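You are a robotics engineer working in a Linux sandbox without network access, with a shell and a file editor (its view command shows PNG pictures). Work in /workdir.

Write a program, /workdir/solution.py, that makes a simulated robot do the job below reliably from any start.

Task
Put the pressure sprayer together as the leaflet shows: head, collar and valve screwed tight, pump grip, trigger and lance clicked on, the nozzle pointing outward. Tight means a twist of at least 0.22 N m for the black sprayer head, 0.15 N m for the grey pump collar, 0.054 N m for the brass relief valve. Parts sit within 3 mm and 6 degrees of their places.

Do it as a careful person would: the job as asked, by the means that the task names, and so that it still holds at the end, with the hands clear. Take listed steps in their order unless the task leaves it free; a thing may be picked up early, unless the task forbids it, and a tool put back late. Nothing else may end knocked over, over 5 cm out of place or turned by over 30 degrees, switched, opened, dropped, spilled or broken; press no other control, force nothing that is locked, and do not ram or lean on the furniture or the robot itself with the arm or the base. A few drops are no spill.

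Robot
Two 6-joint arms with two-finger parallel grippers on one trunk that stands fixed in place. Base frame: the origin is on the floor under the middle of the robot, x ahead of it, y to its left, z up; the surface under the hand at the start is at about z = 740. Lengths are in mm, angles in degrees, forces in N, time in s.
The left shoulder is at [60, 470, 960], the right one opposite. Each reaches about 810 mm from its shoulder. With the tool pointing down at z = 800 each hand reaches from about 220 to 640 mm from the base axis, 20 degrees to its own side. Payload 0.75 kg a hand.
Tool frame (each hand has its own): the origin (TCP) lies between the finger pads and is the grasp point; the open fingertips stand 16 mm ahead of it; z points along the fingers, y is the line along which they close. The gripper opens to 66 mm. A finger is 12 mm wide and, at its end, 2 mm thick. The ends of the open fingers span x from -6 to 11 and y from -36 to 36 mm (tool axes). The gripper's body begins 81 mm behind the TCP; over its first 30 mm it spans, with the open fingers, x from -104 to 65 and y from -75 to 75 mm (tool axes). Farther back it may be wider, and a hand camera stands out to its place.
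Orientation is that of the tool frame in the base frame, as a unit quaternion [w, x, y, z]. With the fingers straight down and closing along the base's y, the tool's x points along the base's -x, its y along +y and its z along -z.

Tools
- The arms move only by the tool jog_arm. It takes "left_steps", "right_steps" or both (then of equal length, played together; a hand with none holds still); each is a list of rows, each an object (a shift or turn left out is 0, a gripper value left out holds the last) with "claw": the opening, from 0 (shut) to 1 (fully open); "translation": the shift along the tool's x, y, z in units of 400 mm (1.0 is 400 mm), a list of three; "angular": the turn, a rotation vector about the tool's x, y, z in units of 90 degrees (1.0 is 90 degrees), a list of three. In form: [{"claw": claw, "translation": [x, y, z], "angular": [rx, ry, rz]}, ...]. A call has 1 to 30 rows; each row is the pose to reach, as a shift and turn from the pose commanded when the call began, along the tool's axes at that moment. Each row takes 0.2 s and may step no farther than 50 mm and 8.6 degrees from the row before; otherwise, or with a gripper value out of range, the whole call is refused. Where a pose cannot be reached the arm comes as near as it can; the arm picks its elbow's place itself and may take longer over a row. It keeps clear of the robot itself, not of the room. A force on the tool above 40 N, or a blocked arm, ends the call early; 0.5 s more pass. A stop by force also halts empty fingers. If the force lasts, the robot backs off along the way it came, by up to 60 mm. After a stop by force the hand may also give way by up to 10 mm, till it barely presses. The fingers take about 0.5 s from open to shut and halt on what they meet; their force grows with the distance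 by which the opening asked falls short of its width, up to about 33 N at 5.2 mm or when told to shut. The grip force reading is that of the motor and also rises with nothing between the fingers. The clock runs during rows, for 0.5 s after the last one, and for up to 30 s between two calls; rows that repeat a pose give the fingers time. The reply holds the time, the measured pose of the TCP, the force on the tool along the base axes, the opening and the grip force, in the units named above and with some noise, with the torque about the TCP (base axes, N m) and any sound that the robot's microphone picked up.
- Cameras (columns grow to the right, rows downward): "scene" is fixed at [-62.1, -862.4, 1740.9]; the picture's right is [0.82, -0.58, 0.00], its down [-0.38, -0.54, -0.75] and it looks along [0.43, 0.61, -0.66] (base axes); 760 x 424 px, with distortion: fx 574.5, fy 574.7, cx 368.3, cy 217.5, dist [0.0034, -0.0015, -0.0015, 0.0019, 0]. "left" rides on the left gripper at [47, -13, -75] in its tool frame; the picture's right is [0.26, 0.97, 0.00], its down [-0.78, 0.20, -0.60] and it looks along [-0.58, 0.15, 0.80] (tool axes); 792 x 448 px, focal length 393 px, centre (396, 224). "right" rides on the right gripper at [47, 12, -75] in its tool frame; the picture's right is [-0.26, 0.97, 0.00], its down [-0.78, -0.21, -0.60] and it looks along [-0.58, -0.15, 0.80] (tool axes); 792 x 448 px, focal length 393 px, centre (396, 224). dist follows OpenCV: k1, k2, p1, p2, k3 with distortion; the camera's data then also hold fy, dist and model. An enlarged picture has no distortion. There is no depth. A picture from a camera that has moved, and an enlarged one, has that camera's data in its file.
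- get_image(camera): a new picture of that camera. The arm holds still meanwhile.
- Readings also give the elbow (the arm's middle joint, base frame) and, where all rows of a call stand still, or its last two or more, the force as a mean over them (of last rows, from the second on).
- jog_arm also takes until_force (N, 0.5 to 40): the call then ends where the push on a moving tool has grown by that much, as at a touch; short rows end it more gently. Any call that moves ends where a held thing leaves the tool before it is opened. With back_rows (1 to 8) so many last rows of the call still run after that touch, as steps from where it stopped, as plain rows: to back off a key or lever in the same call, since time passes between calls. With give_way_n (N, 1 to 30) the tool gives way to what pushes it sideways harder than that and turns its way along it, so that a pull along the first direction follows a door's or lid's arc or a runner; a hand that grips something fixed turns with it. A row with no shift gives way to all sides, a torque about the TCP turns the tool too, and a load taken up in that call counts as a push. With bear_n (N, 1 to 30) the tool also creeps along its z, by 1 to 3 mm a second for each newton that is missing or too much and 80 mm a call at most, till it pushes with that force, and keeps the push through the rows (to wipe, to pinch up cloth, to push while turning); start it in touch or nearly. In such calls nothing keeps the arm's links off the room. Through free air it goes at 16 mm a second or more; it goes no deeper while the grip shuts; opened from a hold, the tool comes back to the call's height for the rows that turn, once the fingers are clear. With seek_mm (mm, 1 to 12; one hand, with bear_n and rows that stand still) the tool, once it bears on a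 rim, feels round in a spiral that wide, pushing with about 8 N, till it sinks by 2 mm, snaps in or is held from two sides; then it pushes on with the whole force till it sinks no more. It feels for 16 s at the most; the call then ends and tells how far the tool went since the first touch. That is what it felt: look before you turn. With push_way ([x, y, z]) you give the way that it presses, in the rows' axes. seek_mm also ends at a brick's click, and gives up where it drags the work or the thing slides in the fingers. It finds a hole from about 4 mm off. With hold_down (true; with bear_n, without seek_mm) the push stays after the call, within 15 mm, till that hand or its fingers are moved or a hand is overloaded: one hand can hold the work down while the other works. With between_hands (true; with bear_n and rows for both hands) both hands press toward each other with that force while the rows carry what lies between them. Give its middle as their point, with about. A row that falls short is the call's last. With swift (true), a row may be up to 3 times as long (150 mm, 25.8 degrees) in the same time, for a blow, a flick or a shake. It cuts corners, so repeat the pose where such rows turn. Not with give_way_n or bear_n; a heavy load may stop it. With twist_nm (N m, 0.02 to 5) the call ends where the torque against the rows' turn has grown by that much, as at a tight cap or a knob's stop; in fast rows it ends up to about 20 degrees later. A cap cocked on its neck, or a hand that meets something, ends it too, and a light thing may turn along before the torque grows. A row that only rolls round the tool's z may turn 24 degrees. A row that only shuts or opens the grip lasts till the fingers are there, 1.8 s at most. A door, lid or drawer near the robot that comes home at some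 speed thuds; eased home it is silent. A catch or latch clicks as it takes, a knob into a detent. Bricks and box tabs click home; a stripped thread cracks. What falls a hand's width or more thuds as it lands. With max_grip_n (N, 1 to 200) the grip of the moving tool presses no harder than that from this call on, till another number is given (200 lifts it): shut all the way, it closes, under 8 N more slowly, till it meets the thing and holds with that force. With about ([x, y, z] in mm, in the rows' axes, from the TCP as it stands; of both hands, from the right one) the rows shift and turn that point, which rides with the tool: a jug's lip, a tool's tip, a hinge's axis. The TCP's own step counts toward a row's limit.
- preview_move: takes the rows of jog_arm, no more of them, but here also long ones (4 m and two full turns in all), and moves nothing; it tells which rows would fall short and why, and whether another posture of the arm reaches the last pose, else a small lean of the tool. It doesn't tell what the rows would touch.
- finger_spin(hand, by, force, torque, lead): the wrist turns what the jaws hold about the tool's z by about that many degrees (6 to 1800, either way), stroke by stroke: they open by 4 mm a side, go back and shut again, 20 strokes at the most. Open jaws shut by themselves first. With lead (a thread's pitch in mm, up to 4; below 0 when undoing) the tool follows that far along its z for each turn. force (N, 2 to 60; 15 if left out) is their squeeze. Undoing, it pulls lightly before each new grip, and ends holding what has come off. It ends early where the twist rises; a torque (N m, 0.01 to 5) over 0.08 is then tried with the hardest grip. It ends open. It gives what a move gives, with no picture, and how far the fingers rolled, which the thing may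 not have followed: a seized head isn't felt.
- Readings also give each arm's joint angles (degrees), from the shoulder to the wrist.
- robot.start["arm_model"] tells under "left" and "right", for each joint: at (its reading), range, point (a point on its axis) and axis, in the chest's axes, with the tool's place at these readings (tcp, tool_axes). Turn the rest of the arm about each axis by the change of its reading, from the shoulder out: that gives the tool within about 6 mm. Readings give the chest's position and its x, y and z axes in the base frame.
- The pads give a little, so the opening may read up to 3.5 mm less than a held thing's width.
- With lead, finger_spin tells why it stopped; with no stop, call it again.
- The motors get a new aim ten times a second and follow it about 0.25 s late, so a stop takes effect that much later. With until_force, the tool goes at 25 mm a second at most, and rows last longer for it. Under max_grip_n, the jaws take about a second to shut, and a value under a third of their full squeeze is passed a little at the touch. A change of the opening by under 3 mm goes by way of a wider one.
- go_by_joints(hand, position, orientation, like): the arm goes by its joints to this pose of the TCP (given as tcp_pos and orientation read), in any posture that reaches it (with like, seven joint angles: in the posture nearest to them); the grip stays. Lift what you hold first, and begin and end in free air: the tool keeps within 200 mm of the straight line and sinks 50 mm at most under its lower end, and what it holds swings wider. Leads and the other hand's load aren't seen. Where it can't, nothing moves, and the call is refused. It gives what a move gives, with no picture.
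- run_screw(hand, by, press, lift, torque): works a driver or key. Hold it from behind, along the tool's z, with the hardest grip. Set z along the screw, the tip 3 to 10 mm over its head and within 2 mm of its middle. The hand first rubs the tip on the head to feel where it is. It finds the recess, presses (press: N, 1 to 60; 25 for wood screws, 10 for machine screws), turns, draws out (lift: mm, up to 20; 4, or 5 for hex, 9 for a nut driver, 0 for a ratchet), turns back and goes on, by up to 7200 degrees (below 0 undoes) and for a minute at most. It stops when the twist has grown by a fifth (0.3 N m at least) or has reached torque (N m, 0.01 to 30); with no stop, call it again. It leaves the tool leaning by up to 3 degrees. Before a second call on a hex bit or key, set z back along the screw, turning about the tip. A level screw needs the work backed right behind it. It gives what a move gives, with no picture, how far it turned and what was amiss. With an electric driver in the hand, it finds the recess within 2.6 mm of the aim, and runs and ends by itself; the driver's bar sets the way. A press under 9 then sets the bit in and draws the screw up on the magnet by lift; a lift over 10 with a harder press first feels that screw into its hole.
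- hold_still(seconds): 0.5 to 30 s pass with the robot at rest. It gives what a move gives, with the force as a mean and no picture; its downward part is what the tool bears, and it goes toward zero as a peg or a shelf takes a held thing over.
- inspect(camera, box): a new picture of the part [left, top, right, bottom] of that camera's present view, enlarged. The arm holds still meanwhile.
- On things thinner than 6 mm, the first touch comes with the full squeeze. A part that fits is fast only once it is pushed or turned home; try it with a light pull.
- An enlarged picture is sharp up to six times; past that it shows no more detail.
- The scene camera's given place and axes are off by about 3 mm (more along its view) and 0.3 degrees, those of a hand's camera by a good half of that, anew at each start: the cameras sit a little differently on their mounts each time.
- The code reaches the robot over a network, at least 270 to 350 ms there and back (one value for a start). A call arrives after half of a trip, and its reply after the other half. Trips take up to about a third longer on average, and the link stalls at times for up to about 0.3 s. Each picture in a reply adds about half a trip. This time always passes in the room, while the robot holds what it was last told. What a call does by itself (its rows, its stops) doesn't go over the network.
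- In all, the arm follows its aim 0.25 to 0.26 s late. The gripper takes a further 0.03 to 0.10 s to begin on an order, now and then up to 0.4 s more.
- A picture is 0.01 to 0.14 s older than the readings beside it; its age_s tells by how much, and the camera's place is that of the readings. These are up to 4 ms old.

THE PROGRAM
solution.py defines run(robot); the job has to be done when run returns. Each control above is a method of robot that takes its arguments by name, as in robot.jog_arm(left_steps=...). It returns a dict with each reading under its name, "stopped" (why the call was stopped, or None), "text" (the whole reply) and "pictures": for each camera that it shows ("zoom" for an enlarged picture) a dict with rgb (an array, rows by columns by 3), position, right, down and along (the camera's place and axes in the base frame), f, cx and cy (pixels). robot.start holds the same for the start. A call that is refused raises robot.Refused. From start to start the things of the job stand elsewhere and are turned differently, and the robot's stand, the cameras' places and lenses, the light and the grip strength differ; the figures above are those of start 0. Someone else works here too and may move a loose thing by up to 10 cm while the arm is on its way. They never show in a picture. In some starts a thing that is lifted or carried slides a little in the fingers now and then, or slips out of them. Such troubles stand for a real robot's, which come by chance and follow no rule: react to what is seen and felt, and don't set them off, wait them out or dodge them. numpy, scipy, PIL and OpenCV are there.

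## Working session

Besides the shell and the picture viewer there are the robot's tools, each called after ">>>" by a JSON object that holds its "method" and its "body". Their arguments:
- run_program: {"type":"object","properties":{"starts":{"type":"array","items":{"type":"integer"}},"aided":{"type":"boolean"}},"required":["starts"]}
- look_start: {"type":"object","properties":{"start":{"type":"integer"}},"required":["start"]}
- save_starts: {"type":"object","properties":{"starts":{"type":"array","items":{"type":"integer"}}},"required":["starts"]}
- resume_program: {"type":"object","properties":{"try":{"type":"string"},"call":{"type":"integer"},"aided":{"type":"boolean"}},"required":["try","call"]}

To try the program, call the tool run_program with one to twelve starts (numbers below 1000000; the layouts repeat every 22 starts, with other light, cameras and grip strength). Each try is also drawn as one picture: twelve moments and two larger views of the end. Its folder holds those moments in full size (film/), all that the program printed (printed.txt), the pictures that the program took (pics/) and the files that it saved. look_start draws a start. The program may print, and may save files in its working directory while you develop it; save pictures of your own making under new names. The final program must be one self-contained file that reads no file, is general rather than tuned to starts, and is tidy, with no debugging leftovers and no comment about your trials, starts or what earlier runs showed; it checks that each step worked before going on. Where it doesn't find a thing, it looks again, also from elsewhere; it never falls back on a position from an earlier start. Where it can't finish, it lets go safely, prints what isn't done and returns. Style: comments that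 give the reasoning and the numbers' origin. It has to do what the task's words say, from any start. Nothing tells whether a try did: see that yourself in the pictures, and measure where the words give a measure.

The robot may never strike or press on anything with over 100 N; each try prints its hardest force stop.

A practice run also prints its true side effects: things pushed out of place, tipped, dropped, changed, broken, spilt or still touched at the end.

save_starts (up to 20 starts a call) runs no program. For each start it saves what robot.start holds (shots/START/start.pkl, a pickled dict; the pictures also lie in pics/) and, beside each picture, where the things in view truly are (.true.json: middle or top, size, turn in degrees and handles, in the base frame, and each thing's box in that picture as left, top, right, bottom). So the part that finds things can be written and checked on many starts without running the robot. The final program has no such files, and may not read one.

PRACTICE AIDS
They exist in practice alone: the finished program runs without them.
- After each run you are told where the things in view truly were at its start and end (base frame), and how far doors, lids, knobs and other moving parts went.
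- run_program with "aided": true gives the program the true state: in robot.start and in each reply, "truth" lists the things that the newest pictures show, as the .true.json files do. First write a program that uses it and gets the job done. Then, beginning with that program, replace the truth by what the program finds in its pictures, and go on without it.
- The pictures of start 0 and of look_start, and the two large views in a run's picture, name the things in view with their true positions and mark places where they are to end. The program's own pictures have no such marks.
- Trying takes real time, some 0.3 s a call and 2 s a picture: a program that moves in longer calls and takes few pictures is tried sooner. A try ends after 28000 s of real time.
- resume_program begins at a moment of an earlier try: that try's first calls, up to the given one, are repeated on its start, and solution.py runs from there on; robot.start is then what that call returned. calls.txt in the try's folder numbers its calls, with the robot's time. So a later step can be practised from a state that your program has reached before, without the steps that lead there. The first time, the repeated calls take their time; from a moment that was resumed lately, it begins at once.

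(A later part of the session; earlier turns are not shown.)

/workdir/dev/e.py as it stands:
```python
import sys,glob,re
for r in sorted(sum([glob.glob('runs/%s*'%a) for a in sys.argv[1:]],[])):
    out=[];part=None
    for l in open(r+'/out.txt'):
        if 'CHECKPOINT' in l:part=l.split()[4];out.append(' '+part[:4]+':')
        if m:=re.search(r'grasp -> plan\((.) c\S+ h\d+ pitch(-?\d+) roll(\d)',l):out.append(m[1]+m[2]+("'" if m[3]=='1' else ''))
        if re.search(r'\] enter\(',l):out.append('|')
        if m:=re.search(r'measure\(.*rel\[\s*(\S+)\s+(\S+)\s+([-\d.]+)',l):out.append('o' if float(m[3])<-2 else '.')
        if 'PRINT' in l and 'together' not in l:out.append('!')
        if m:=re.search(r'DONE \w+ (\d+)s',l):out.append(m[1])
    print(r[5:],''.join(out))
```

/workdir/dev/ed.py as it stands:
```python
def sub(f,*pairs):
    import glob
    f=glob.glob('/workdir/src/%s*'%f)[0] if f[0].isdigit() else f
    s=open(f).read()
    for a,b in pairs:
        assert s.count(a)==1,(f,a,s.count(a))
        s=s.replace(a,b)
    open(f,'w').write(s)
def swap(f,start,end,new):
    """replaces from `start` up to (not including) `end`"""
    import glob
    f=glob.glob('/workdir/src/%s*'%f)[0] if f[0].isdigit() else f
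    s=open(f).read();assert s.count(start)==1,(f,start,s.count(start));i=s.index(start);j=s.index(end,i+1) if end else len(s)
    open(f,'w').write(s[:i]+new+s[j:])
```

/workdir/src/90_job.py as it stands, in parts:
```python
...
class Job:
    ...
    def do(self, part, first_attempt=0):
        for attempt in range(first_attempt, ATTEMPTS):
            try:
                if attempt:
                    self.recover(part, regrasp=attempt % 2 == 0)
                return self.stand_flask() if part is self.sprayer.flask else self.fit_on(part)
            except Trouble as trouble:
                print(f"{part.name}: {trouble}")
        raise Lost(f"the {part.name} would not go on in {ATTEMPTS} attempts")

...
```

```bash
cd /workdir && cat src/25_parts.py && ls runs/051_start210/ | grep shot_12 | head -30
```

```text
# --------------------------------------------------------------------------------------
# The things on the table
# --------------------------------------------------------------------------------------

class Thing:
    """A rigid thing. `local` is its pose in the base frame or, while an arm holds it, in the tool's."""

    def __init__(self, name, shape, colour=None, turned=True):
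        self.name, self.shape, self.colour = name, shape, colour
        self.turned = turned        # looks the same all round its axis
        self.local = self.arm = None
        self.skin = shape.surface(6.0)
        self.middle = (self.skin.min(0) + self.skin.max(0)) / 2
        self.radius = norm(self.skin - self.middle).max()

    @property
    def pose(self):
        return self.local if self.arm is None else self.arm.tool @ self.local

    @property
    def centre(self):
        return carry(self.pose, self.middle)

    def points(self, count):
        """About so many points on the thing, in the base frame."""
        return carry(self.pose, self.skin[::len(self.skin) // count])

    def pose_in(self, view):
        return self.local if self.arm is None else view.tools[self.arm.side] @ self.local

    def probes(self):
        """Some points in the thing, and some in the air close round it."""
        points = np.random.default_rng(0).uniform(self.skin.min(0) - 10, self.skin.max(0) + 10, (4000, 3))
        around = Hull(self.skin).distance(points)
        return points[self.shape.distance(points) < 0][:150], points[(around > 3) & (around < 10)][:150]

    @functools.cache
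    def rests(self, steadiness):
        """The poses in which the thing rests on z = 0, with its middle over the origin, and to which
        it comes back when it is tilted by `steadiness` degrees."""
        most = 90 if self.name == "seal" else 180       # the seal is alike on both sides
        tilts = [turn_x(np.radians(tilt)) @ turn_z(np.radians(roll)) for tilt in range(0, most + 1, 2)
                 for roll in ([0] if self.turned or tilt % 180 == 0 else range(0, 360, 5))]
        ups = np.array(tilts)[:, 2]
        grid = np.array(list(itertools.product(*np.linspace(self.skin.min(0), self.skin.max(0), 30).T)))
        mass_centre = grid[self.shape.distance(grid) < 0].mean(0)
        heights = ((mass_centre - self.skin[ConvexHull(self.skin).vertices]) @ ups.T).max(0)
        frames = [spin(yaw) @ pose(tilt) @ shift(*-self.middle) for tilt, height in zip(tilts, heights)
                  if height <= heights[ups @ tilt[2] > np.cos(np.radians(steadiness + 0.1))].min()
                  for yaw in ([0] if self.turned and abs(tilt[2, 2]) > 0.99 else range(0, 360, 15))]
        return [shift(z=-carry(frame, self.skin)[:, 2].min()) @ frame for frame in frames]


def cup(x, y, radius, height, bore):
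    outline = (0, 0), (radius, 0), (radius, height), (bore, height), (bore, 0.1), (0, 0.1)
    return Placed(Lathe(*outline), shift(x, y))


FLASK_BODY = (0, 0), (52, 0), (52, 9.8), (51.8, 9.8), (51.8, 16.7), (39.3, 64), (26.9, 106), (26.9, 128), (21.2, 133)
# Where the handle and the short arm of the head have their holes (x), and their top (z).
VALVE_HOLE, TRIGGER_HOLE, LANCE_HOLE, DECK = -40.3, -70.3, 40.8, 46.0
NOZZLE = pose(turn_y(np.radians(76)), (40, 0, 65.7))    # on the lance, with z along its tube


def make_parts():
    """The parts in the leaflet's order. Sizes were measured in enlarged pictures; each frame
    stands at the part's foot with z along its axis, x towards the lance's side."""
    nozzle = Placed(Lathe((0, 0), (5.6, 0), (6.5, 10), (2.7, 18), (0, 18)), NOZZLE)
    bends = [(0, 0, 35), (0, 0, 48.4), (3.2, 0, 54.6), (8.8, 0, 57.5), (40.5, 0, 65.9)]
    return [
        Thing("flask", colour="teal", shape=Lathe(
            *FLASK_BODY, (21.2, 149), (20.4, 150), (18.3, 150), (18.3, 10), (0, 10))),
        Thing("strainer", colour="pale", shape=Lathe(
            (0, 0), (16.8, 0), (16.8, 85), (21, 85), (21, 88), (16, 88), (16, 94.5), (15, 96),
            (14, 96), (14, 3), (0, 3))),
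        Thing("seal", colour="red", shape=Lathe((17.2, 0), (21.2, 0), (21.2, 4.2), (17.2, 4.2))),
        Thing("head", colour="black", turned=False, shape=Union(
            Lathe((22, 0), (26.4, 0), (26.4, 19), (26, 21), (26, 43.5), (21.9, 50), (16.5, 50), (16.5, 60.5),
                  (14, 62), (14, 28), (22, 28)),
            block((-87.6, -24), (-9.3, 9.3), (28.3, DECK), 2), block((24, 51.8), (-9.3, 9.3), (26.3, DECK), 2),
            block((-87.3, -76.3), (-8.7, 8.7), (4.5, 33), 2),
            Mouth((VALVE_HOLE, 0, DECK), 4.1), Mouth((TRIGGER_HOLE, 0, DECK), 4.1), Mouth((LANCE_HOLE, 0, DECK), 4.9))),
        Thing("barrel", colour="yellow", shape=Lathe(
            (0, 0), (10.4, 0), (12.6, 3), (12.6, 115), (16.1, 115), (16.1, 118), (11, 118), (11, 4), (0, 4))),
        Thing("rod", colour="pale", shape=Lathe(
            (0, 0), (8, 0), (10, 4), (10, 12.5), (4, 16), (4, 140.5), (3, 142), (0, 142))),
        Thing("collar", colour="pale", shape=Lathe(
            (17.5, 0), (21.2, 0), (21.2, 14.8), (20.2, 17), (4.5, 17), (4.5, 14), (17.5, 14))),
        Thing("grip", colour="yellow", shape=Lathe(
            (4.3, 0), (9, 0), (9, 10.5), (19, 15.6), (19, 25.3), (14.3, 30), (0, 30), (0, 12), (4.3, 12))),
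        Thing("valve", colour="yellow", shape=Lathe(
            (0, 0), (2.7, 0), (3.7, 1), (3.7, 9), (7.9, 9), (7.9, 22.4), (7, 25), (3, 25), (3, 28), (0, 28))),
        Thing("trigger", colour="red", shape=Lathe(
            (0, 0), (2.6, 0), (3.6, 1), (3.6, 9), (9.2, 9), (10.3, 11), (10.3, 20), (7.8, 23), (0, 23))),
        Thing("lance", colour="yellow", turned=False, shape=Union(
            Lathe((0, 0), (3.5, 0), (4.5, 1), (4.5, 14), (7.8, 14), (7.8, 33.7), (4.8, 36), (0, 36)),
            nozzle, *[tube(start, end, 3.1) for start, end in zip(bends, bends[1:])])),
    ]


# The three parts that come in holders of the board, in its frame.
HOLDERS = {"seal": shift(-90, 230, 8), "rod": shift(-90, -130, 0), "lance": shift(20, -300, 2) @ spin(-90)}


def make_fixtures():
    """What belongs to the board, in the frame of the middle of its top (x away from the robot)."""
    return [
        Thing("board", block((-160, 160), (-420, 420), (-BOARD_THICKNESS, 0)), turned=False),
        Thing("rails", Union(*[block((-115, -65), (y - 3, y + 3), (0, 8)) for y in (219, 241)])),
        Thing("barrel cup", cup(-60, 330, 19, 23, 13.5)), Thing("rod cup", cup(-90, -130, 17.3, 21, 11.2)),
        Thing("valve cup", cup(20, -140, 11.5, 10, 5)), Thing("trigger cup", cup(20, -220, 11.5, 10, 5)),
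        Thing("lance cup", Union(cup(20, -300, 12, 16, 5.5), block((9, 31), (-338.5, -329.5), (0, 62)))),
        Thing("leaflet", loft((-9, 172, 400, -395, 55), (260, 340, 400, -395, 55))),
    ]


shot_1201_342.jpg
shot_1220_343.jpg
shot_1220_344.jpg
shot_1223_345.jpg
shot_1225_346.jpg
```

```bash
cd /workdir && ./py dev/mont.py 3 500 runs/051_start210/shot_1191* runs/051_start210/shot_12*.jpg && ls runs/051_start210/pics | tail -8; cat src/80_sprayer.py | head -60
```

```text
993_zoom.json
993_zoom.png
994_zoom.json
994_zoom.png
995_zoom.json
995_zoom.png
996_zoom.json
996_zoom.png
# --------------------------------------------------------------------------------------
# The sprayer as it grows
# --------------------------------------------------------------------------------------

class Step:
    """How a part goes on. Heights are those of the part's foot above the flask's, read from pictures.

    seat: its height when home; `aside` of the flask's axis, along the head's x.
    mouths: the heights at which it has to find its way into or over another part, and that part.
    rest: how far above its seat it is let go. There a screw rests on its thread, and a tube slides home.
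    play: how closely it is centred over a mouth.
    depth: how far it has to sink there before it can't be sitting on a chamfer.
    """

    def __init__(self, seat, mouths, rest=0.0, aside=0.0, play=0.6, depth=3.0, clicks=False):
        self.seat, self.mouths, self.rest, self.aside = seat, mouths, rest, aside
        self.play, self.depth, self.clicks = play, depth, clicks


STEPS = {
    "strainer": Step(65, [(150, "flask")], rest=13, play=0.9, depth=8),
    "seal": Step(153, [(161, "strainer")], rest=7, depth=0),
    "head": Step(136, [(157.2, "seal"), (150, "flask")], rest=10, play=0.7),
    "barrel": Step(83, [(198, "head")], rest=13, play=1.0, depth=8),
    "rod": Step(87, [(201, "barrel")], rest=4, play=0.7, depth=8),
    "collar": Step(188.9, [(215, "rod"), (201, "barrel")], rest=7.7, play=0.7),
    "grip": Step(214.3, [(229, "rod")], clicks=True),
    "valve": Step(173.15, [(182, "head")], rest=4, aside=VALVE_HOLE),
    "trigger": Step(173, [(182, "head")], aside=TRIGGER_HOLE, clicks=True),
    "lance": Step(167.8, [(182, "head")], aside=LANCE_HOLE, clicks=True),
}


class Sprayer:
    """The flask and the parts that are home on it. It stands free, so it is measured again and again."""

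    def __init__(self, world, eyes):
        self.eyes, self.parts = eyes, world.parts
        self.flask, self.head = world.parts["flask"], world.parts["head"]
        self.fitted = []

    @property
    def anchor(self):
        """The part by which the whole is located."""
        return self.head if self.head in self.fitted else self.flask

    def frame(self, part=None):
        """The upright frame at the flask's foot, as this part shows it; x points to the lance."""
        part = part or self.anchor
        top = carry(part.pose, UP * part.skin[:, 2].max())
        foot = part.pose[2, 3] - (STEPS[part.name].seat if part.name in STEPS else 0)
        return shift(*top[:2], foot) @ spin(heading(self.head.pose[:3, 0]) if self.head in self.fitted else 0)

    def place(self, part, height, by=None):
        """The pose of the part at this height over its seat's axis."""
        return self.frame(by) @ shift(STEPS[part.name].aside, 0, height)

    def offset(self, part):
        """The part's pose in the frame of its seat."""
        return inverse(self.place(part, STEPS[part.name].seat)) @ part.pose
```

View /workdir/v/m.png

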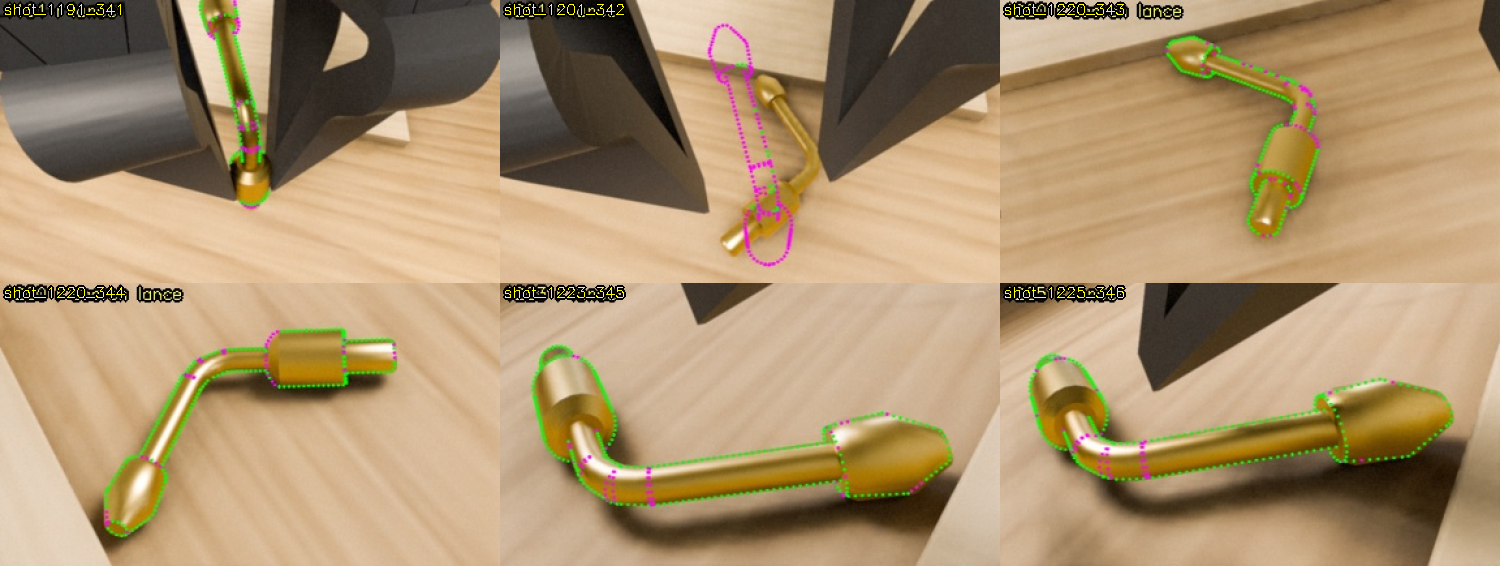

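```bash
cd /workdir && sed -i 's/regrasp=attempt % 2 == 0)/regrasp=attempt % 3 == 0)        # a part put down may fall over/' src/90_job.py && grep -n "attempt % 3" src/90_job.py && ./build dev/prod.py
```

```text
36:                    self.recover(part, regrasp=attempt % 3 == 0)        # a part put down may fall over
```

>>> {"method": "run_program", "body": {"starts": [222,224,225,226,227,228,229,230,231,232,233,234], "aided": true}}

```text
start 222: the program ran to its end; ended at 1872 s after 1045 calls; force stops 0; side effects: none; picture: runs/052_start222/film.png
truly, at the start (base frame, mm): teal sprayer flask middle [469.0, -71.0, 824.0], turned -17.0 degrees; white strainer tube middle [461.0, 357.0, 797.0], turned 133.0 degrees; red neck seal middle [470.0, 170.0, 759.0], turned -90.0 degrees; brass pump barrel middle [675.0, 143.0, 808.0], turned -137.0 degrees; piston rod middle [470.0, -190.0, 820.0], turned -90.0 degrees; black sprayer head middle [637.0, -30.0, 780.0], turned 22.0 degrees; grey pump collar middle [544.0, -200.0, 758.0], turned 161.0 degrees; yellow pump grip middle [493.0, -331.0, 764.0], turned 78.0 degrees; brass relief valve middle [377.0, -14.0, 752.0], turned 40.0 degrees; red thumb trigger middle [516.0, -407.0, 760.0], turned 115.0 degrees; brass spray lance middle [580.0, -385.0, 789.0], turned -90.0 degrees; sprayer kit board middle [560.0, -60.0, 776.0], turned -90.0 degrees
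truly, at the end (base frame, mm): teal sprayer flask middle [289.0, 84.0, 815.0], turned 110.0 degrees; white strainer tube middle [289.0, 83.0, 853.0], turned 178.0 degrees; red neck seal middle [289.0, 83.0, 895.0], turned -145.0 degrees; brass pump barrel middle [289.0, 83.0, 882.0], turned -66.0 degrees; piston rod middle [289.0, 83.0, 898.0], turned 129.0 degrees; black sprayer head middle [291.0, 101.0, 907.0], turned -95.0 degrees; grey pump collar middle [289.0, 84.0, 937.0], turned -171.0 degrees; yellow pump grip middle [289.0, 83.0, 969.0], turned 20.0 degrees; brass relief valve middle [293.0, 123.0, 925.0], turned -146.0 degrees; red thumb trigger middle [295.0, 153.0, 924.0], turned 61.0 degrees; brass spray lance middle [284.0, 18.0, 945.0], turned -95.0 degrees

start 224: the program ran to its end; ended at 1628 s after 941 calls; force stops 0; side effects: none; picture: runs/052_start224/film.png
truly, at the start (base frame, mm): teal sprayer flask middle [498.0, 153.0, 824.0], turned 62.0 degrees; white strainer tube middle [314.0, 152.0, 788.0], turned -94.0 degrees; red neck seal middle [470.0, 270.0, 759.0], turned -90.0 degrees; brass pump barrel middle [526.0, 403.0, 808.0], turned -56.0 degrees; piston rod middle [470.0, -90.0, 820.0], turned -90.0 degrees; black sprayer head middle [613.0, 0.0, 780.0], turned 144.0 degrees; grey pump collar middle [396.0, -318.0, 756.0], turned 64.0 degrees; yellow pump grip middle [644.0, -242.0, 764.0], turned -109.0 degrees; brass relief valve middle [417.0, -144.0, 761.0], turned 24.0 degrees; red thumb trigger middle [480.0, -311.0, 760.0], turned 166.0 degrees; brass spray lance middle [580.0, -285.0, 789.0], turned -90.0 degrees; sprayer kit board middle [560.0, 40.0, 776.0], turned -90.0 degrees
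truly, at the end (base frame, mm): teal sprayer flask middle [295.0, -70.0, 815.0], turned 148.0 degrees; white strainer tube middle [295.0, -69.0, 853.0], turned -2.0 degrees; red neck seal middle [295.0, -70.0, 895.0], turned 48.0 degrees; brass pump barrel middle [295.0, -70.0, 882.0], turned 86.0 degrees; black sprayer head middle [278.0, -73.0, 907.0], turned 9.0 degrees; grey pump collar middle [295.0, -70.0, 937.0], turned -120.0 degrees; yellow pump grip middle [295.0, -70.0, 969.0], turned -86.0 degrees; brass relief valve middle [256.0, -76.0, 925.0], turned 20.0 degrees; red thumb trigger middle [226.0, -81.0, 924.0], turned -177.0 degrees; brass spray lance middle [361.0, -60.0, 945.0], turned 9.0 degrees

start 225: the program ran to its end; ended at 1734 s after 936 calls; force stops 0; side effects: none; picture: runs/052_start225/film.png
truly, at the start (base frame, mm): teal sprayer flask middle [575.0, -55.0, 824.0], turned 175.0 degrees; white strainer tube middle [632.0, 371.0, 797.0], turned 136.0 degrees; red neck seal middle [520.0, 220.0, 759.0], turned -90.0 degrees; brass pump barrel middle [594.0, 207.0, 808.0], turned -24.0 degrees; piston rod middle [520.0, -140.0, 820.0], turned -90.0 degrees; black sprayer head middle [627.0, 89.0, 780.0], turned 177.0 degrees; grey pump collar middle [424.0, -32.0, 749.0], turned 141.0 degrees; yellow pump grip middle [335.0, -186.0, 755.0], turned 77.0 degrees; brass relief valve middle [458.0, 92.0, 761.0], turned 65.0 degrees; red thumb trigger middle [683.0, -253.0, 760.0], turned -5.0 degrees; brass spray lance middle [630.0, -335.0, 789.0], turned -90.0 degrees
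truly, at the end (base frame, mm): teal sprayer flask middle [339.0, 102.0, 815.0], turned 143.0 degrees; white strainer tube middle [340.0, 101.0, 853.0], turned -156.0 degrees; red neck seal middle [339.0, 101.0, 895.0], turned 10.0 degrees; brass pump barrel middle [340.0, 102.0, 882.0], turned -54.0 degrees; piston rod middle [340.0, 102.0, 898.0], turned -99.0 degrees; black sprayer head middle [348.0, 118.0, 907.0], turned -118.0 degrees; grey pump collar middle [339.0, 102.0, 937.0], turned -21.0 degrees; yellow pump grip middle [340.0, 102.0, 969.0], turned -133.0 degrees; brass relief valve middle [358.0, 137.0, 925.0], turned 113.0 degrees; red thumb trigger middle [373.0, 164.0, 924.0], turned -103.0 degrees; brass spray lance middle [308.0, 44.0, 945.0], turned -117.0 degrees

start 226: the program ran to its end; ended at 1972 s after 1119 calls; force stops 0; side effects: none; picture: runs/052_start226/film.png
truly, at the start (base frame, mm): teal sprayer flask middle [615.0, 98.0, 824.0], turned 95.0 degrees; white strainer tube middle [673.0, 235.0, 797.0], turned 100.0 degrees; red neck seal middle [470.0, 270.0, 759.0], turned -90.0 degrees; brass pump barrel middle [509.0, 136.0, 808.0], turned 177.0 degrees; piston rod middle [470.0, -90.0, 820.0], turned -90.0 degrees; black sprayer head middle [380.0, 155.0, 776.0], turned 95.0 degrees; grey pump collar middle [657.0, -125.0, 758.0], turned 60.0 degrees; yellow pump grip middle [652.0, -297.0, 764.0], turned 98.0 degrees; brass relief valve middle [510.0, -103.0, 761.0], turned 16.0 degrees; red thumb trigger middle [374.0, 27.0, 751.0], turned -85.0 degrees; brass spray lance middle [580.0, -285.0, 789.0], turned -90.0 degrees; sprayer kit board middle [560.0, 40.0, 776.0], turned -90.0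 degrees
truly, at the end (base frame, mm): teal sprayer flask middle [261.0, -84.0, 815.0], turned -72.0 degrees; white strainer tube middle [262.0, -84.0, 853.0], turned -119.0 degrees; red neck seal middle [262.0, -84.0, 895.0], turned -128.0 degrees; brass pump barrel middle [262.0, -84.0, 882.0], turned 30.0 degrees; piston rod middle [262.0, -83.0, 898.0], turned -180.0 degrees; black sprayer head middle [279.0, -80.0, 907.0], turned -168.0 degrees; grey pump collar middle [261.0, -84.0, 937.0], turned 167.0 degrees; yellow pump grip middle [262.0, -83.0, 970.0], turned 50.0 degrees; brass relief valve middle [300.0, -75.0, 925.0], turned 178.0 degrees; red thumb trigger middle [330.0, -69.0, 924.0], turned -25.0 degrees; brass spray lance middle [197.0, -98.0, 945.0], turned -168.0 degrees

start 227: the program ran to its end; ended at 1807 s after 1012 calls; force stops 0; side effects: none; picture: runs/052_start227/film.png
truly, at the start (base frame, mm): teal sprayer flask middle [456.0, 69.0, 824.0], turned 70.0 degrees; white strainer tube middle [431.0, 409.0, 797.0], turned 111.0 degrees; red neck seal middle [452.0, 260.0, 759.0], turned -88.0 degrees; brass pump barrel middle [534.0, 430.0, 808.0], turned 94.0 degrees; piston rod middle [462.0, -100.0, 820.0], turned -88.0 degrees; black sprayer head middle [628.0, 132.0, 780.0], turned 178.0 degrees; grey pump collar middle [429.0, -40.0, 758.0], turned -92.0 degrees; yellow pump grip middle [672.0, -76.0, 764.0], turned -59.0 degrees; brass relief valve middle [609.0, -241.0, 761.0], turned 179.0 degrees; red thumb trigger middle [617.0, -110.0, 760.0], turned -43.0 degrees; brass spray lance middle [577.0, -292.0, 789.0], turned -88.0 degrees; sprayer kit board middle [548.0, 33.0, 776.0],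 turned -88.0 degrees
truly, at the end (base frame, mm): teal sprayer flask middle [293.0, -45.0, 815.0], turned 24.0 degrees; white strainer tube middle [293.0, -45.0, 853.0], turned 17.0 degrees; red neck seal middle [293.0, -45.0, 895.0], turned -50.0 degrees; brass pump barrel middle [292.0, -44.0, 882.0], turned 11.0 degrees; piston rod middle [292.0, -44.0, 898.0], turned 161.0 degrees; black sprayer head middle [296.0, -62.0, 907.0], turned 102.0 degrees; grey pump collar middle [293.0, -45.0, 937.0], turned -33.0 degrees; yellow pump grip middle [292.0, -45.0, 970.0], turned -33.0 degrees; brass relief valve middle [301.0, -84.0, 925.0], turned -67.0 degrees; red thumb trigger middle [307.0, -113.0, 924.0], turned 27.0 degrees; brass spray lance middle [280.0, 20.0, 945.0], turned 101.0 degrees

start 228: the program ran to its end; ended at 1863 s after 1011 calls; force stops 0; side effects: none; picture: runs/052_start228/film.png
truly, at the start (base frame, mm): teal sprayer flask middle [488.0, -18.0, 824.0], turned -113.0 degrees; white strainer tube middle [635.0, 86.0, 797.0], turned 74.0 degrees; red neck seal middle [472.0, 224.0, 759.0], turned -91.0 degrees; brass pump barrel middle [702.0, 158.0, 808.0], turned -166.0 degrees; piston rod middle [466.0, -136.0, 820.0], turned -91.0 degrees; black sprayer head middle [696.0, 266.0, 780.0], turned 157.0 degrees; grey pump collar middle [561.0, -184.0, 758.0], turned 169.0 degrees; yellow pump grip middle [619.0, 1.0, 764.0], turned 103.0 degrees; brass relief valve middle [435.0, -338.0, 761.0], turned -5.0 degrees; red thumb trigger middle [554.0, -255.0, 760.0], turned -39.0 degrees; brass spray lance middle [572.0, -333.0, 789.0], turned -91.0 degrees
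truly, at the end (base frame, mm): teal sprayer flask middle [274.0, -26.0, 815.0], turned -13.0 degrees; white strainer tube middle [274.0, -26.0, 853.0], turned -116.0 degrees; red neck seal middle [274.0, -25.0, 895.0], turned -143.0 degrees; brass pump barrel middle [274.0, -25.0, 882.0], turned 58.0 degrees; piston rod middle [274.0, -26.0, 898.0], turned 144.0 degrees; black sprayer head middle [278.0, -43.0, 907.0], turned 103.0 degrees; grey pump collar middle [274.0, -26.0, 937.0], turned -162.0 degrees; yellow pump grip middle [274.0, -26.0, 969.0], turned -33.0 degrees; red thumb trigger middle [289.0, -94.0, 924.0], turned -9.0 degrees; brass spray lance middle [258.0, 39.0, 945.0], turned 104.0 degrees

start 229: the program ran to its end; ended at 1764 s after 1009 calls; force stops 0; side effects: none; picture: runs/052_start229/film.png
truly, at the start (base frame, mm): teal sprayer flask middle [379.0, -27.0, 822.0], turned 57.0 degrees; white strainer tube middle [531.0, -166.0, 797.0], turned -112.0 degrees; red neck seal middle [470.0, 170.0, 759.0], turned -90.0 degrees; brass pump barrel middle [539.0, 153.0, 808.0], turned 92.0 degrees; piston rod middle [470.0, -190.0, 820.0], turned -90.0 degrees; black sprayer head middle [541.0, 316.0, 780.0], turned 11.0 degrees; grey pump collar middle [499.0, -357.0, 758.0], turned -159.0 degrees; yellow pump grip middle [408.0, -371.0, 764.0], turned -175.0 degrees; brass relief valve middle [686.0, -164.0, 761.0], turned 146.0 degrees; red thumb trigger middle [693.0, -97.0, 760.0], turned 176.0 degrees; brass spray lance middle [580.0, -385.0, 789.0], turned -90.0 degrees; sprayer kit board middle [560.0, -60.0, 776.0], turned -90.0 degrees
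truly, at the end (base frame, mm): teal sprayer flask middle [275.0, -43.0, 815.0], turned -18.0 degrees; white strainer tube middle [275.0, -43.0, 853.0], turned 49.0 degrees; red neck seal middle [275.0, -44.0, 895.0], turned -166.0 degrees; brass pump barrel middle [276.0, -43.0, 882.0], turned -26.0 degrees; piston rod middle [276.0, -42.0, 898.0], turned 177.0 degrees; black sprayer head middle [269.0, -26.0, 907.0], turned -71.0 degrees; grey pump collar middle [275.0, -43.0, 937.0], turned -107.0 degrees; yellow pump grip middle [276.0, -42.0, 970.0], turned -100.0 degrees; brass relief valve middle [262.0, -5.0, 925.0], turned 45.0 degrees; red thumb trigger middle [253.0, 24.0, 924.0], turned 90.0 degrees; brass spray lance middle [296.0, -106.0, 945.0], turned -72.0 degrees

start 230: the program ran to its end; ended at 1693 s after 936 calls; force stops 0; side effects: none; picture: runs/052_start230/film.png
truly, at the start (base frame, mm): teal sprayer flask middle [364.0, -94.0, 820.0], turned 99.0 degrees; white strainer tube middle [541.0, 410.0, 797.0], turned -59.0 degrees; red neck seal middle [470.0, 270.0, 759.0], turned -90.0 degrees; brass pump barrel middle [533.0, 199.0, 808.0], turned -175.0 degrees; piston rod middle [470.0, -90.0, 820.0], turned -90.0 degrees; black sprayer head middle [382.0, 358.0, 778.0], turned 20.0 degrees; grey pump collar middle [375.0, -258.0, 749.0], turned -149.0 degrees; yellow pump grip middle [642.0, -87.0, 764.0], turned -44.0 degrees; brass relief valve middle [532.0, -274.0, 761.0], turned -24.0 degrees; red thumb trigger middle [473.0, 48.0, 760.0], turned -53.0 degrees; brass spray lance middle [580.0, -285.0, 789.0], turned -90.0 degrees; sprayer kit board middle [560.0, 40.0, 776.0], turned -90.0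 degrees
truly, at the end (base frame, mm): teal sprayer flask middle [303.0, -70.0, 815.0], turned -72.0 degrees; white strainer tube middle [303.0, -69.0, 853.0], turned -40.0 degrees; red neck seal middle [303.0, -70.0, 895.0], turned 125.0 degrees; brass pump barrel middle [303.0, -69.0, 882.0], turned -15.0 degrees; piston rod middle [303.0, -69.0, 898.0], turned 121.0 degrees; black sprayer head middle [294.0, -85.0, 907.0], turned 58.0 degrees; grey pump collar middle [303.0, -70.0, 937.0], turned 4.0 degrees; yellow pump grip middle [303.0, -69.0, 969.0], turned -64.0 degrees; brass relief valve middle [282.0, -104.0, 925.0], turned 35.0 degrees; red thumb trigger middle [266.0, -129.0, 924.0], turned -84.0 degrees; brass spray lance middle [338.0, -14.0, 945.0], turned 58.0 degrees

start 231: the program ran to its end; ended at 436 s after 220 calls; force stops 0; side effects: none; picture: runs/052_start231/film.png
truly, at the start (base frame, mm): teal sprayer flask middle [568.0, 69.0, 824.0], turned 13.0 degrees; white strainer tube middle [677.0, 288.0, 797.0], turned -68.0 degrees; red neck seal middle [470.0, 270.0, 759.0], turned -90.0 degrees; brass pump barrel middle [324.0, 172.0, 799.0], turned 17.0 degrees; piston rod middle [470.0, -90.0, 820.0], turned -90.0 degrees; black sprayer head middle [534.0, 456.0, 780.0], turned -26.0 degrees; grey pump collar middle [429.0, 37.0, 758.0], turned 139.0 degrees; yellow pump grip middle [516.0, -49.0, 764.0], turned 74.0 degrees; brass relief valve middle [637.0, -109.0, 761.0], turned 77.0 degrees; red thumb trigger middle [514.0, -230.0, 760.0], turned 58.0 degrees; brass spray lance middle [580.0, -285.0, 789.0], turned -90.0 degrees; sprayer kit board middle [560.0, 40.0, 776.0], turned -90.0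 degrees
truly, at the end (base frame, mm): teal sprayer flask middle [381.0, 81.0, 783.0], turned -48.0 degrees; white strainer tube middle [415.0, 109.0, 776.0], turned 104.0 degrees; red neck seal middle [462.0, 148.0, 751.0], turned -47.0 degrees; brass pump barrel middle [324.0, 172.0, 799.0], turned 17.0 degrees; piston rod middle [470.0, -90.0, 820.0], turned -90.0 degrees; black sprayer head middle [310.0, 370.0, 771.0], turned -120.0 degrees; yellow pump grip middle [516.0, -49.0, 764.0], turned 74.0 degrees; brass relief valve middle [637.0, -109.0, 761.0], turned 77.0 degrees; red thumb trigger middle [514.0, -230.0, 760.0], turned 58.0 degrees; brass spray lance middle [580.0, -285.0, 789.0], turned -90.0 degrees

start 232: the program ran to its end; ended at 1885 s after 1054 calls; force stops 0; side effects: none; picture: runs/052_start232/film.png
truly, at the start (base frame, mm): teal sprayer flask middle [386.0, 118.0, 822.0], turned -64.0 degrees; white strainer tube middle [634.0, -107.0, 797.0], turned -65.0 degrees; red neck seal middle [473.0, 271.0, 759.0], turned -90.0 degrees; brass pump barrel middle [654.0, 307.0, 808.0], turned -130.0 degrees; piston rod middle [474.0, -89.0, 820.0], turned -90.0 degrees; black sprayer head middle [708.0, 177.0, 780.0], turned 117.0 degrees; grey pump collar middle [476.0, -344.0, 758.0], turned -127.0 degrees; yellow pump grip middle [560.0, -121.0, 764.0], turned 77.0 degrees; brass relief valve middle [670.0, -254.0, 761.0], turned -122.0 degrees; red thumb trigger middle [474.0, -172.0, 760.0], turned -111.0 degrees; brass spray lance middle [585.0, -284.0, 789.0], turned -90.0 degrees; sprayer kit board middle [564.0, 41.0, 776.0], turned -90.0 degrees
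truly, at the end (base frame, mm): teal sprayer flask middle [271.0, -37.0, 815.0], turned 158.0 degrees; red neck seal middle [270.0, -37.0, 895.0], turned -48.0 degrees; brass pump barrel middle [271.0, -37.0, 882.0], turned 78.0 degrees; piston rod middle [271.0, -37.0, 898.0], turned 138.0 degrees; black sprayer head middle [270.0, -55.0, 907.0], turned 90.0 degrees; grey pump collar middle [271.0, -37.0, 937.0], turned -4.0 degrees; yellow pump grip middle [271.0, -37.0, 969.0], turned 19.0 degrees; brass relief valve middle [270.0, -77.0, 925.0], turned -138.0 degrees; red thumb trigger middle [270.0, -107.0, 924.0], turned -111.0 degrees; brass spray lance middle [271.0, 29.0, 945.0], turned 89.0 degrees

start 233: the program ran to its end; ended at 1763 s after 993 calls; force stops 0; side effects: none; picture: runs/052_start233/film.png
truly, at the start (base frame, mm): teal sprayer flask middle [642.0, 74.0, 824.0], turned -2.0 degrees; white strainer tube middle [360.0, 247.0, 788.0], turned 8.0 degrees; red neck seal middle [470.0, 270.0, 759.0], turned -90.0 degrees; brass pump barrel middle [405.0, 123.0, 808.0], turned -124.0 degrees; piston rod middle [470.0, -90.0, 820.0], turned -90.0 degrees; black sprayer head middle [630.0, 217.0, 780.0], turned -55.0 degrees; grey pump collar middle [519.0, 129.0, 758.0], turned 36.0 degrees; yellow pump grip middle [644.0, -297.0, 764.0], turned 136.0 degrees; brass relief valve middle [436.0, -233.0, 761.0], turned -6.0 degrees; red thumb trigger middle [430.0, 35.0, 760.0], turned 168.0 degrees; brass spray lance middle [580.0, -285.0, 789.0], turned -90.0 degrees; sprayer kit board middle [560.0, 40.0, 776.0], turned -90.0 degrees
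truly, at the end (base frame, mm): teal sprayer flask middle [254.0, -45.0, 815.0], turned 88.0 degrees; white strainer tube middle [254.0, -45.0, 853.0], turned 154.0 degrees; red neck seal middle [254.0, -46.0, 895.0], turned 134.0 degrees; brass pump barrel middle [254.0, -45.0, 882.0], turned 88.0 degrees; piston rod middle [254.0, -45.0, 898.0], turned 120.0 degrees; black sprayer head middle [267.0, -32.0, 907.0], turned -132.0 degrees; grey pump collar middle [254.0, -45.0, 937.0], turned -3.0 degrees; yellow pump grip middle [254.0, -45.0, 969.0], turned 90.0 degrees; brass spray lance middle [210.0, -94.0, 945.0], turned -132.0 degrees

start 234: the program ran to its end; ended at 1807 s after 1085 calls; force stops 0; side effects: none; picture: runs/052_start234/film.png
truly, at the start (base frame, mm): teal sprayer flask middle [515.0, -8.0, 824.0], turned -90.0 degrees; white strainer tube middle [592.0, 179.0, 797.0], turned 37.0 degrees; red neck seal middle [471.0, 222.0, 759.0], turned -90.0 degrees; brass pump barrel middle [708.0, 162.0, 808.0], turned 112.0 degrees; piston rod middle [469.0, -138.0, 820.0], turned -90.0 degrees; black sprayer head middle [632.0, 12.0, 780.0], turned 69.0 degrees; grey pump collar middle [461.0, -366.0, 758.0], turned 53.0 degrees; yellow pump grip middle [580.0, -179.0, 764.0], turned -88.0 degrees; brass relief valve middle [403.0, 22.0, 761.0], turned -17.0 degrees; red thumb trigger middle [671.0, -190.0, 760.0], turned 141.0 degrees; brass spray lance middle [578.0, -333.0, 789.0], turned -90.0 degrees
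truly, at the end (base frame, mm): teal sprayer flask middle [240.0, -57.0, 815.0], turned -41.0 degrees; white strainer tube middle [240.0, -57.0, 853.0], turned 137.0 degrees; red neck seal middle [240.0, -57.0, 895.0], turned 163.0 degrees; brass pump barrel middle [240.0, -57.0, 882.0], turned -41.0 degrees; piston rod middle [241.0, -57.0, 898.0], turned 168.0 degrees; black sprayer head middle [247.0, -41.0, 907.0], turned -114.0 degrees; grey pump collar middle [240.0, -57.0, 937.0], turned 152.0 degrees; yellow pump grip middle [241.0, -57.0, 969.0], turned -143.0 degrees; brass relief valve middle [256.0, -21.0, 925.0], turned -12.0 degrees; red thumb trigger middle [269.0, 6.0, 924.0], turned 86.0 degrees; brass spray lance middle [212.0, -118.0, 945.0], turned -114.0 degrees
```

```bash
cd /workdir && grep -H PRINT runs/052*/out.txt | cut -c1-200; ./py dev/e.py 052
```

```text
runs/052_start222/out.txt:[1040 p2830 1847s] PRINT The sprayer is put together.
runs/052_start224/out.txt:[837 p2316 1434s] PRINT trigger: the trigger is not home
runs/052_start224/out.txt:[937 p2567 1613s] PRINT The sprayer is put together.
runs/052_start225/out.txt:[932 p2523 1719s] PRINT The sprayer is put together.
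runs/052_start226/out.txt:[1102 p2906 1937s] PRINT lance: the lance is not home
runs/052_start226/out.txt:[1115 p2920 1956s] PRINT The sprayer is put together.
runs/052_start227/out.txt:[90 p489 191s] PRINT strainer: the fingers shut to 37 mm on the strainer, not to 42
runs/052_start227/out.txt:[1007 p2752 1786s] PRINT The sprayer is put together.
runs/052_start228/out.txt:[1007 p2782 1847s] PRINT The sprayer is put together.
runs/052_start229/out.txt:[888 p2352 1535s] PRINT trigger: the trigger is not home
runs/052_start229/out.txt:[1004 p2657 1744s] PRINT The sprayer is put together.
runs/052_start230/out.txt:[931 p2486 1672s] PRINT The sprayer is put together.
runs/052_start231/out.txt:[207 p798 397s] PRINT Stopped, because the sprayer lies on its side. Not done: head, barrel, rod, collar, grip, valve, trigger, lance.
runs/052_start232/out.txt:[923 p2422 1623s] PRINT trigger: the trigger is not home
runs/052_start232/out.txt:[1049 p2724 1858s] PRINT The sprayer is put together.
runs/052_start233/out.txt:[987 p2548 1736s] PRINT The sprayer is put together.
runs/052_start234/out.txt:[1081 p2659 1792s] PRINT The sprayer is put together.
052_start222  flas:r6068 stra:l90|.o65 seal:l90...95 head:r40|.o|.o238 barr:l50|.o73 rod:r50|.o90 coll:r60|.o|.o209 grip:r60|.o108 valv:r70|...o507 trig:r80|.o80 lanc:r80|.o226
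052_start224  flas:l60'70 stra:l70|.o79 seal:l90...86 head:l50|.o|.o226 barr:l60|.o68 rod:r60|.o82 coll:r70|.o|.o218 grip:r70|.o93 valv:r70|.o363 trig:r80|.o!r80113 lanc:r90|.o130
052_start225  flas:r6069 stra:l70'|.o91 seal:l70'...117 head:l60|.o|.o226 barr:l60|.o58 rod:r50|.o75 coll:r60|.o|.o227 grip:r60|.o70 valv:l60'|.o372 trig:r60|.o143 lanc:r70|.o185
052_start226  flas:l6076 stra:l70|.o88 seal:l90...96 head:l70|.....o|.o312 barr:l60|.o90 rod:r60|.o104 coll:r60|.o|.o213 grip:r70|.o81 valv:r70|.o507 trig:l70|...o124 lanc:r80|...o!179
052_start227  flas:l60'86 stra:!l70'|.o94 seal:l90...100 head:l70|...o|.o261 barr:l60'|.o64 rod:r60|.o106 coll:r70|.o|.o207 grip:r45|.o71 valv:r60|.o437 trig:r70|.o68 lanc:r90|...o201
052_start228  flas:r60'78 stra:l50'|.o68 seal:l90...115 head:l70|...........o|.o391 barr:l50|.o81 rod:r60|.o108 coll:r70|.o|.o196 grip:l45|.o81 valv:r70|.o413 trig:r80|.o68 lanc:r90|.o163
052_start229  flas:r60'80 stra:r70'|.o67 seal:l90...105 head:l80|.o|...o255 barr:l60|.o73 rod:r60|.o77 coll:r80|.o|.o190 grip:r80|.o82 valv:r45|.o423 trig:r40|.o!l80152 lanc:r80|.o154
052_start230  flas:r60'76 stra:l70|.o91 seal:l90...116 head:l80|.o|.o240 barr:l60|.o73 rod:r60|.o86 coll:r80|.o|.o192 grip:r50|.o94 valv:r70|.o390 trig:r60|.o72 lanc:r90|.o154
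052_start231  flas:l6071 stra:l70|.o69 seal:l90...108 head:l80!
052_start232  flas:l60'77 stra:r60'|.o79 seal:l90...110 head:l45'|.o.o|.o285 barr:l60|.o73 rod:r60|.o72 coll:r80|.o|.o201 grip:r70|.o74 valv:r60|.o488 trig:r80|.o!r90125 lanc:r90|...o184
052_start233  flas:l5071 stra:l70|.o77 seal:l90...112 head:l70|.o|.o251 barr:l60|.o69 rod:r60|.o92 coll:l70|.o|.o212 grip:r80|.o85 valv:r70|.o428 trig:l80|..88 lanc:r80|...o163
052_start234  flas:r60'75 stra:l70|.o68 seal:l90...113 head:l45'|.o|.o286 barr:l45|.o81 rod:r60|.o95 coll:r80|.o|.o220 grip:r80|.o81 valv:l70|.o482 trig:r60|.o77 lanc:r80|.o130
```

```bash
cd /workdir && awk -F'[[ ]' '$2>=165' runs/052_start231/out.txt | cut -c1-240 | head -90; sed -n 180,215p runs/052_start231/calls.txt | cut -c1-200
```

```text
[168 p695 320s] .settle(L) -> 1.25  
[174 p706 331s] .settle(L) -> 1.51  
[178 p716 338s] line_up -> L  
[180 p722 338s] .search(seal) -> 0.78 seal q0.78 d[-1.5  1.  -0.9] r[ 0.7 -0.2  0. ] rl cpu3
[180 p722 338s] .fit() -> [seal,flask] seal q0.78 d[-0. -0.  0.] r[0. 0. 0.] flask q0.58 d[-1.4 -1.1  0.5] r[-0.  0. -0.] rl 
[180 p722 338s] look_at(seal [R,L]) -> True off[-0.3  0.3  0.1] tilt0.7 yaw60 true [290.0, -38.0, 895.0] y-29 t0 cpu3
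[180 p722 338s] DONE seal 108s 60 calls cpu16
[180 p722 338s] CHECKPOINT head call 180
[180 p723 338s] plans plan(l c0.3 h34 pitch80 roll0 yaw-75) plan(l c0.3 h34 pitch80 roll0 yaw-90) cpu1
[180 p723 338s] grasp(head)
[183 p739 354s] .fit() -> [head] head q0.61 d[-0.3 -0.2  0.8] r[-0.   0.   0.1] l 
[185 p741 358s] .settle(L) -> 1.15  
[186 p742 358s] .fit() -> [head] head q0.62 d[ 0.1  0.2 -0.4] r[ 0.2 -0.2 -0.1] l 
[192 p748 367s] .settle(L) -> 0.63  
[193 p749 368s] .settle(L) -> 0.44  
[195 p752 371s] grasp -> plan(l c0.3 h34 pitch80 roll0 yaw-75) w52.4 q[-3. 35. 92. -1. 43. 18.] 
[196 p755 373s] hold_over(L)
[197 p759 373s] .fit() -> [head] head q0.65 d[ 0.  -0.1 -0.1] r[ 0.2 -0.2 -0.3] l 
[200 p778 390s] .watch(R 220 20 [head]) ->  az53 el23 d313 
[202 p780 390s] ..fit() ->  flask q0.10 d[-1.4 -3.4 -0.2] r[ 0. -0. -0.] rl 
[202 p780 390s] ..fit() ->  flask q0.10 d[-4.1 -6.6 -0.2] r[0. 0. 0.] rl 
[202 p780 390s] ..seek()
[203 p783 393s] ...watch(R 380 35) ->  az52 el33 d386 
[205 p789 397s] ...watch(R 380 35) ->  az-7 el33 d383 
[207 p798 397s] ...find(flask) -> 0.64  cpu5
[207 p798 397s] ..!! seek() Lost the sprayer lies on its side
[207 p798 397s] PRINT Stopped, because the sprayer lies on its side. Not done: head, barrel, rod, collar, grip, valve, trigger, lance.
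[207 p798 397s] finish()
[209 p807 406s] .put_aside(L)
[209 p807 406s] ..put(L)
[211 p819 413s] ...fit() -> [head] head q0.65 d[-0.  -0.  -0.5] r[-0.5 -0.7 -0.2] l 
[212 p821 416s] ...settle(L tries=3) -> 2.40  
[214 p824 418s] ...settle(L tries=3) -> 1.58  
[214 p824 418s] ...release(L)
[220 p837 435s] END cpu 107
180 339.0 s inspect
181 350.4 s jog_arm
182 354.1 s jog_arm
183 354.5 s inspect
184 356.7 s jog_arm
185 358.0 s jog_arm
186 358.4 s inspect
187 360.4 s jog_arm
188 361.7 s jog_arm
189 363.0 s jog_arm
190 364.3 s jog_arm
191 365.5 s jog_arm
192 366.8 s jog_arm
193 368.1 s jog_arm
194 369.5 s jog_arm
195 371.2 s jog_arm
196 373.3 s jog_arm
197 373.7 s inspect
198 379.6 s jog_arm
199 385.8 s jog_arm
200 390.0 s jog_arm
201 390.4 s inspect
202 391.0 s inspect
203 393.1 s jog_arm
204 393.5 s get_image
205 396.8 s jog_arm
206 397.2 s get_image
207 397.8 s inspect
208 403.9 s jog_arm
209 406.0 s jog_arm
210 413.2 s jog_arm
211 413.6 s inspect
212 415.8 s jog_arm
213 417.3 s jog_arm
214 418.4 s jog_arm
215 419.4 s jog_arm
```

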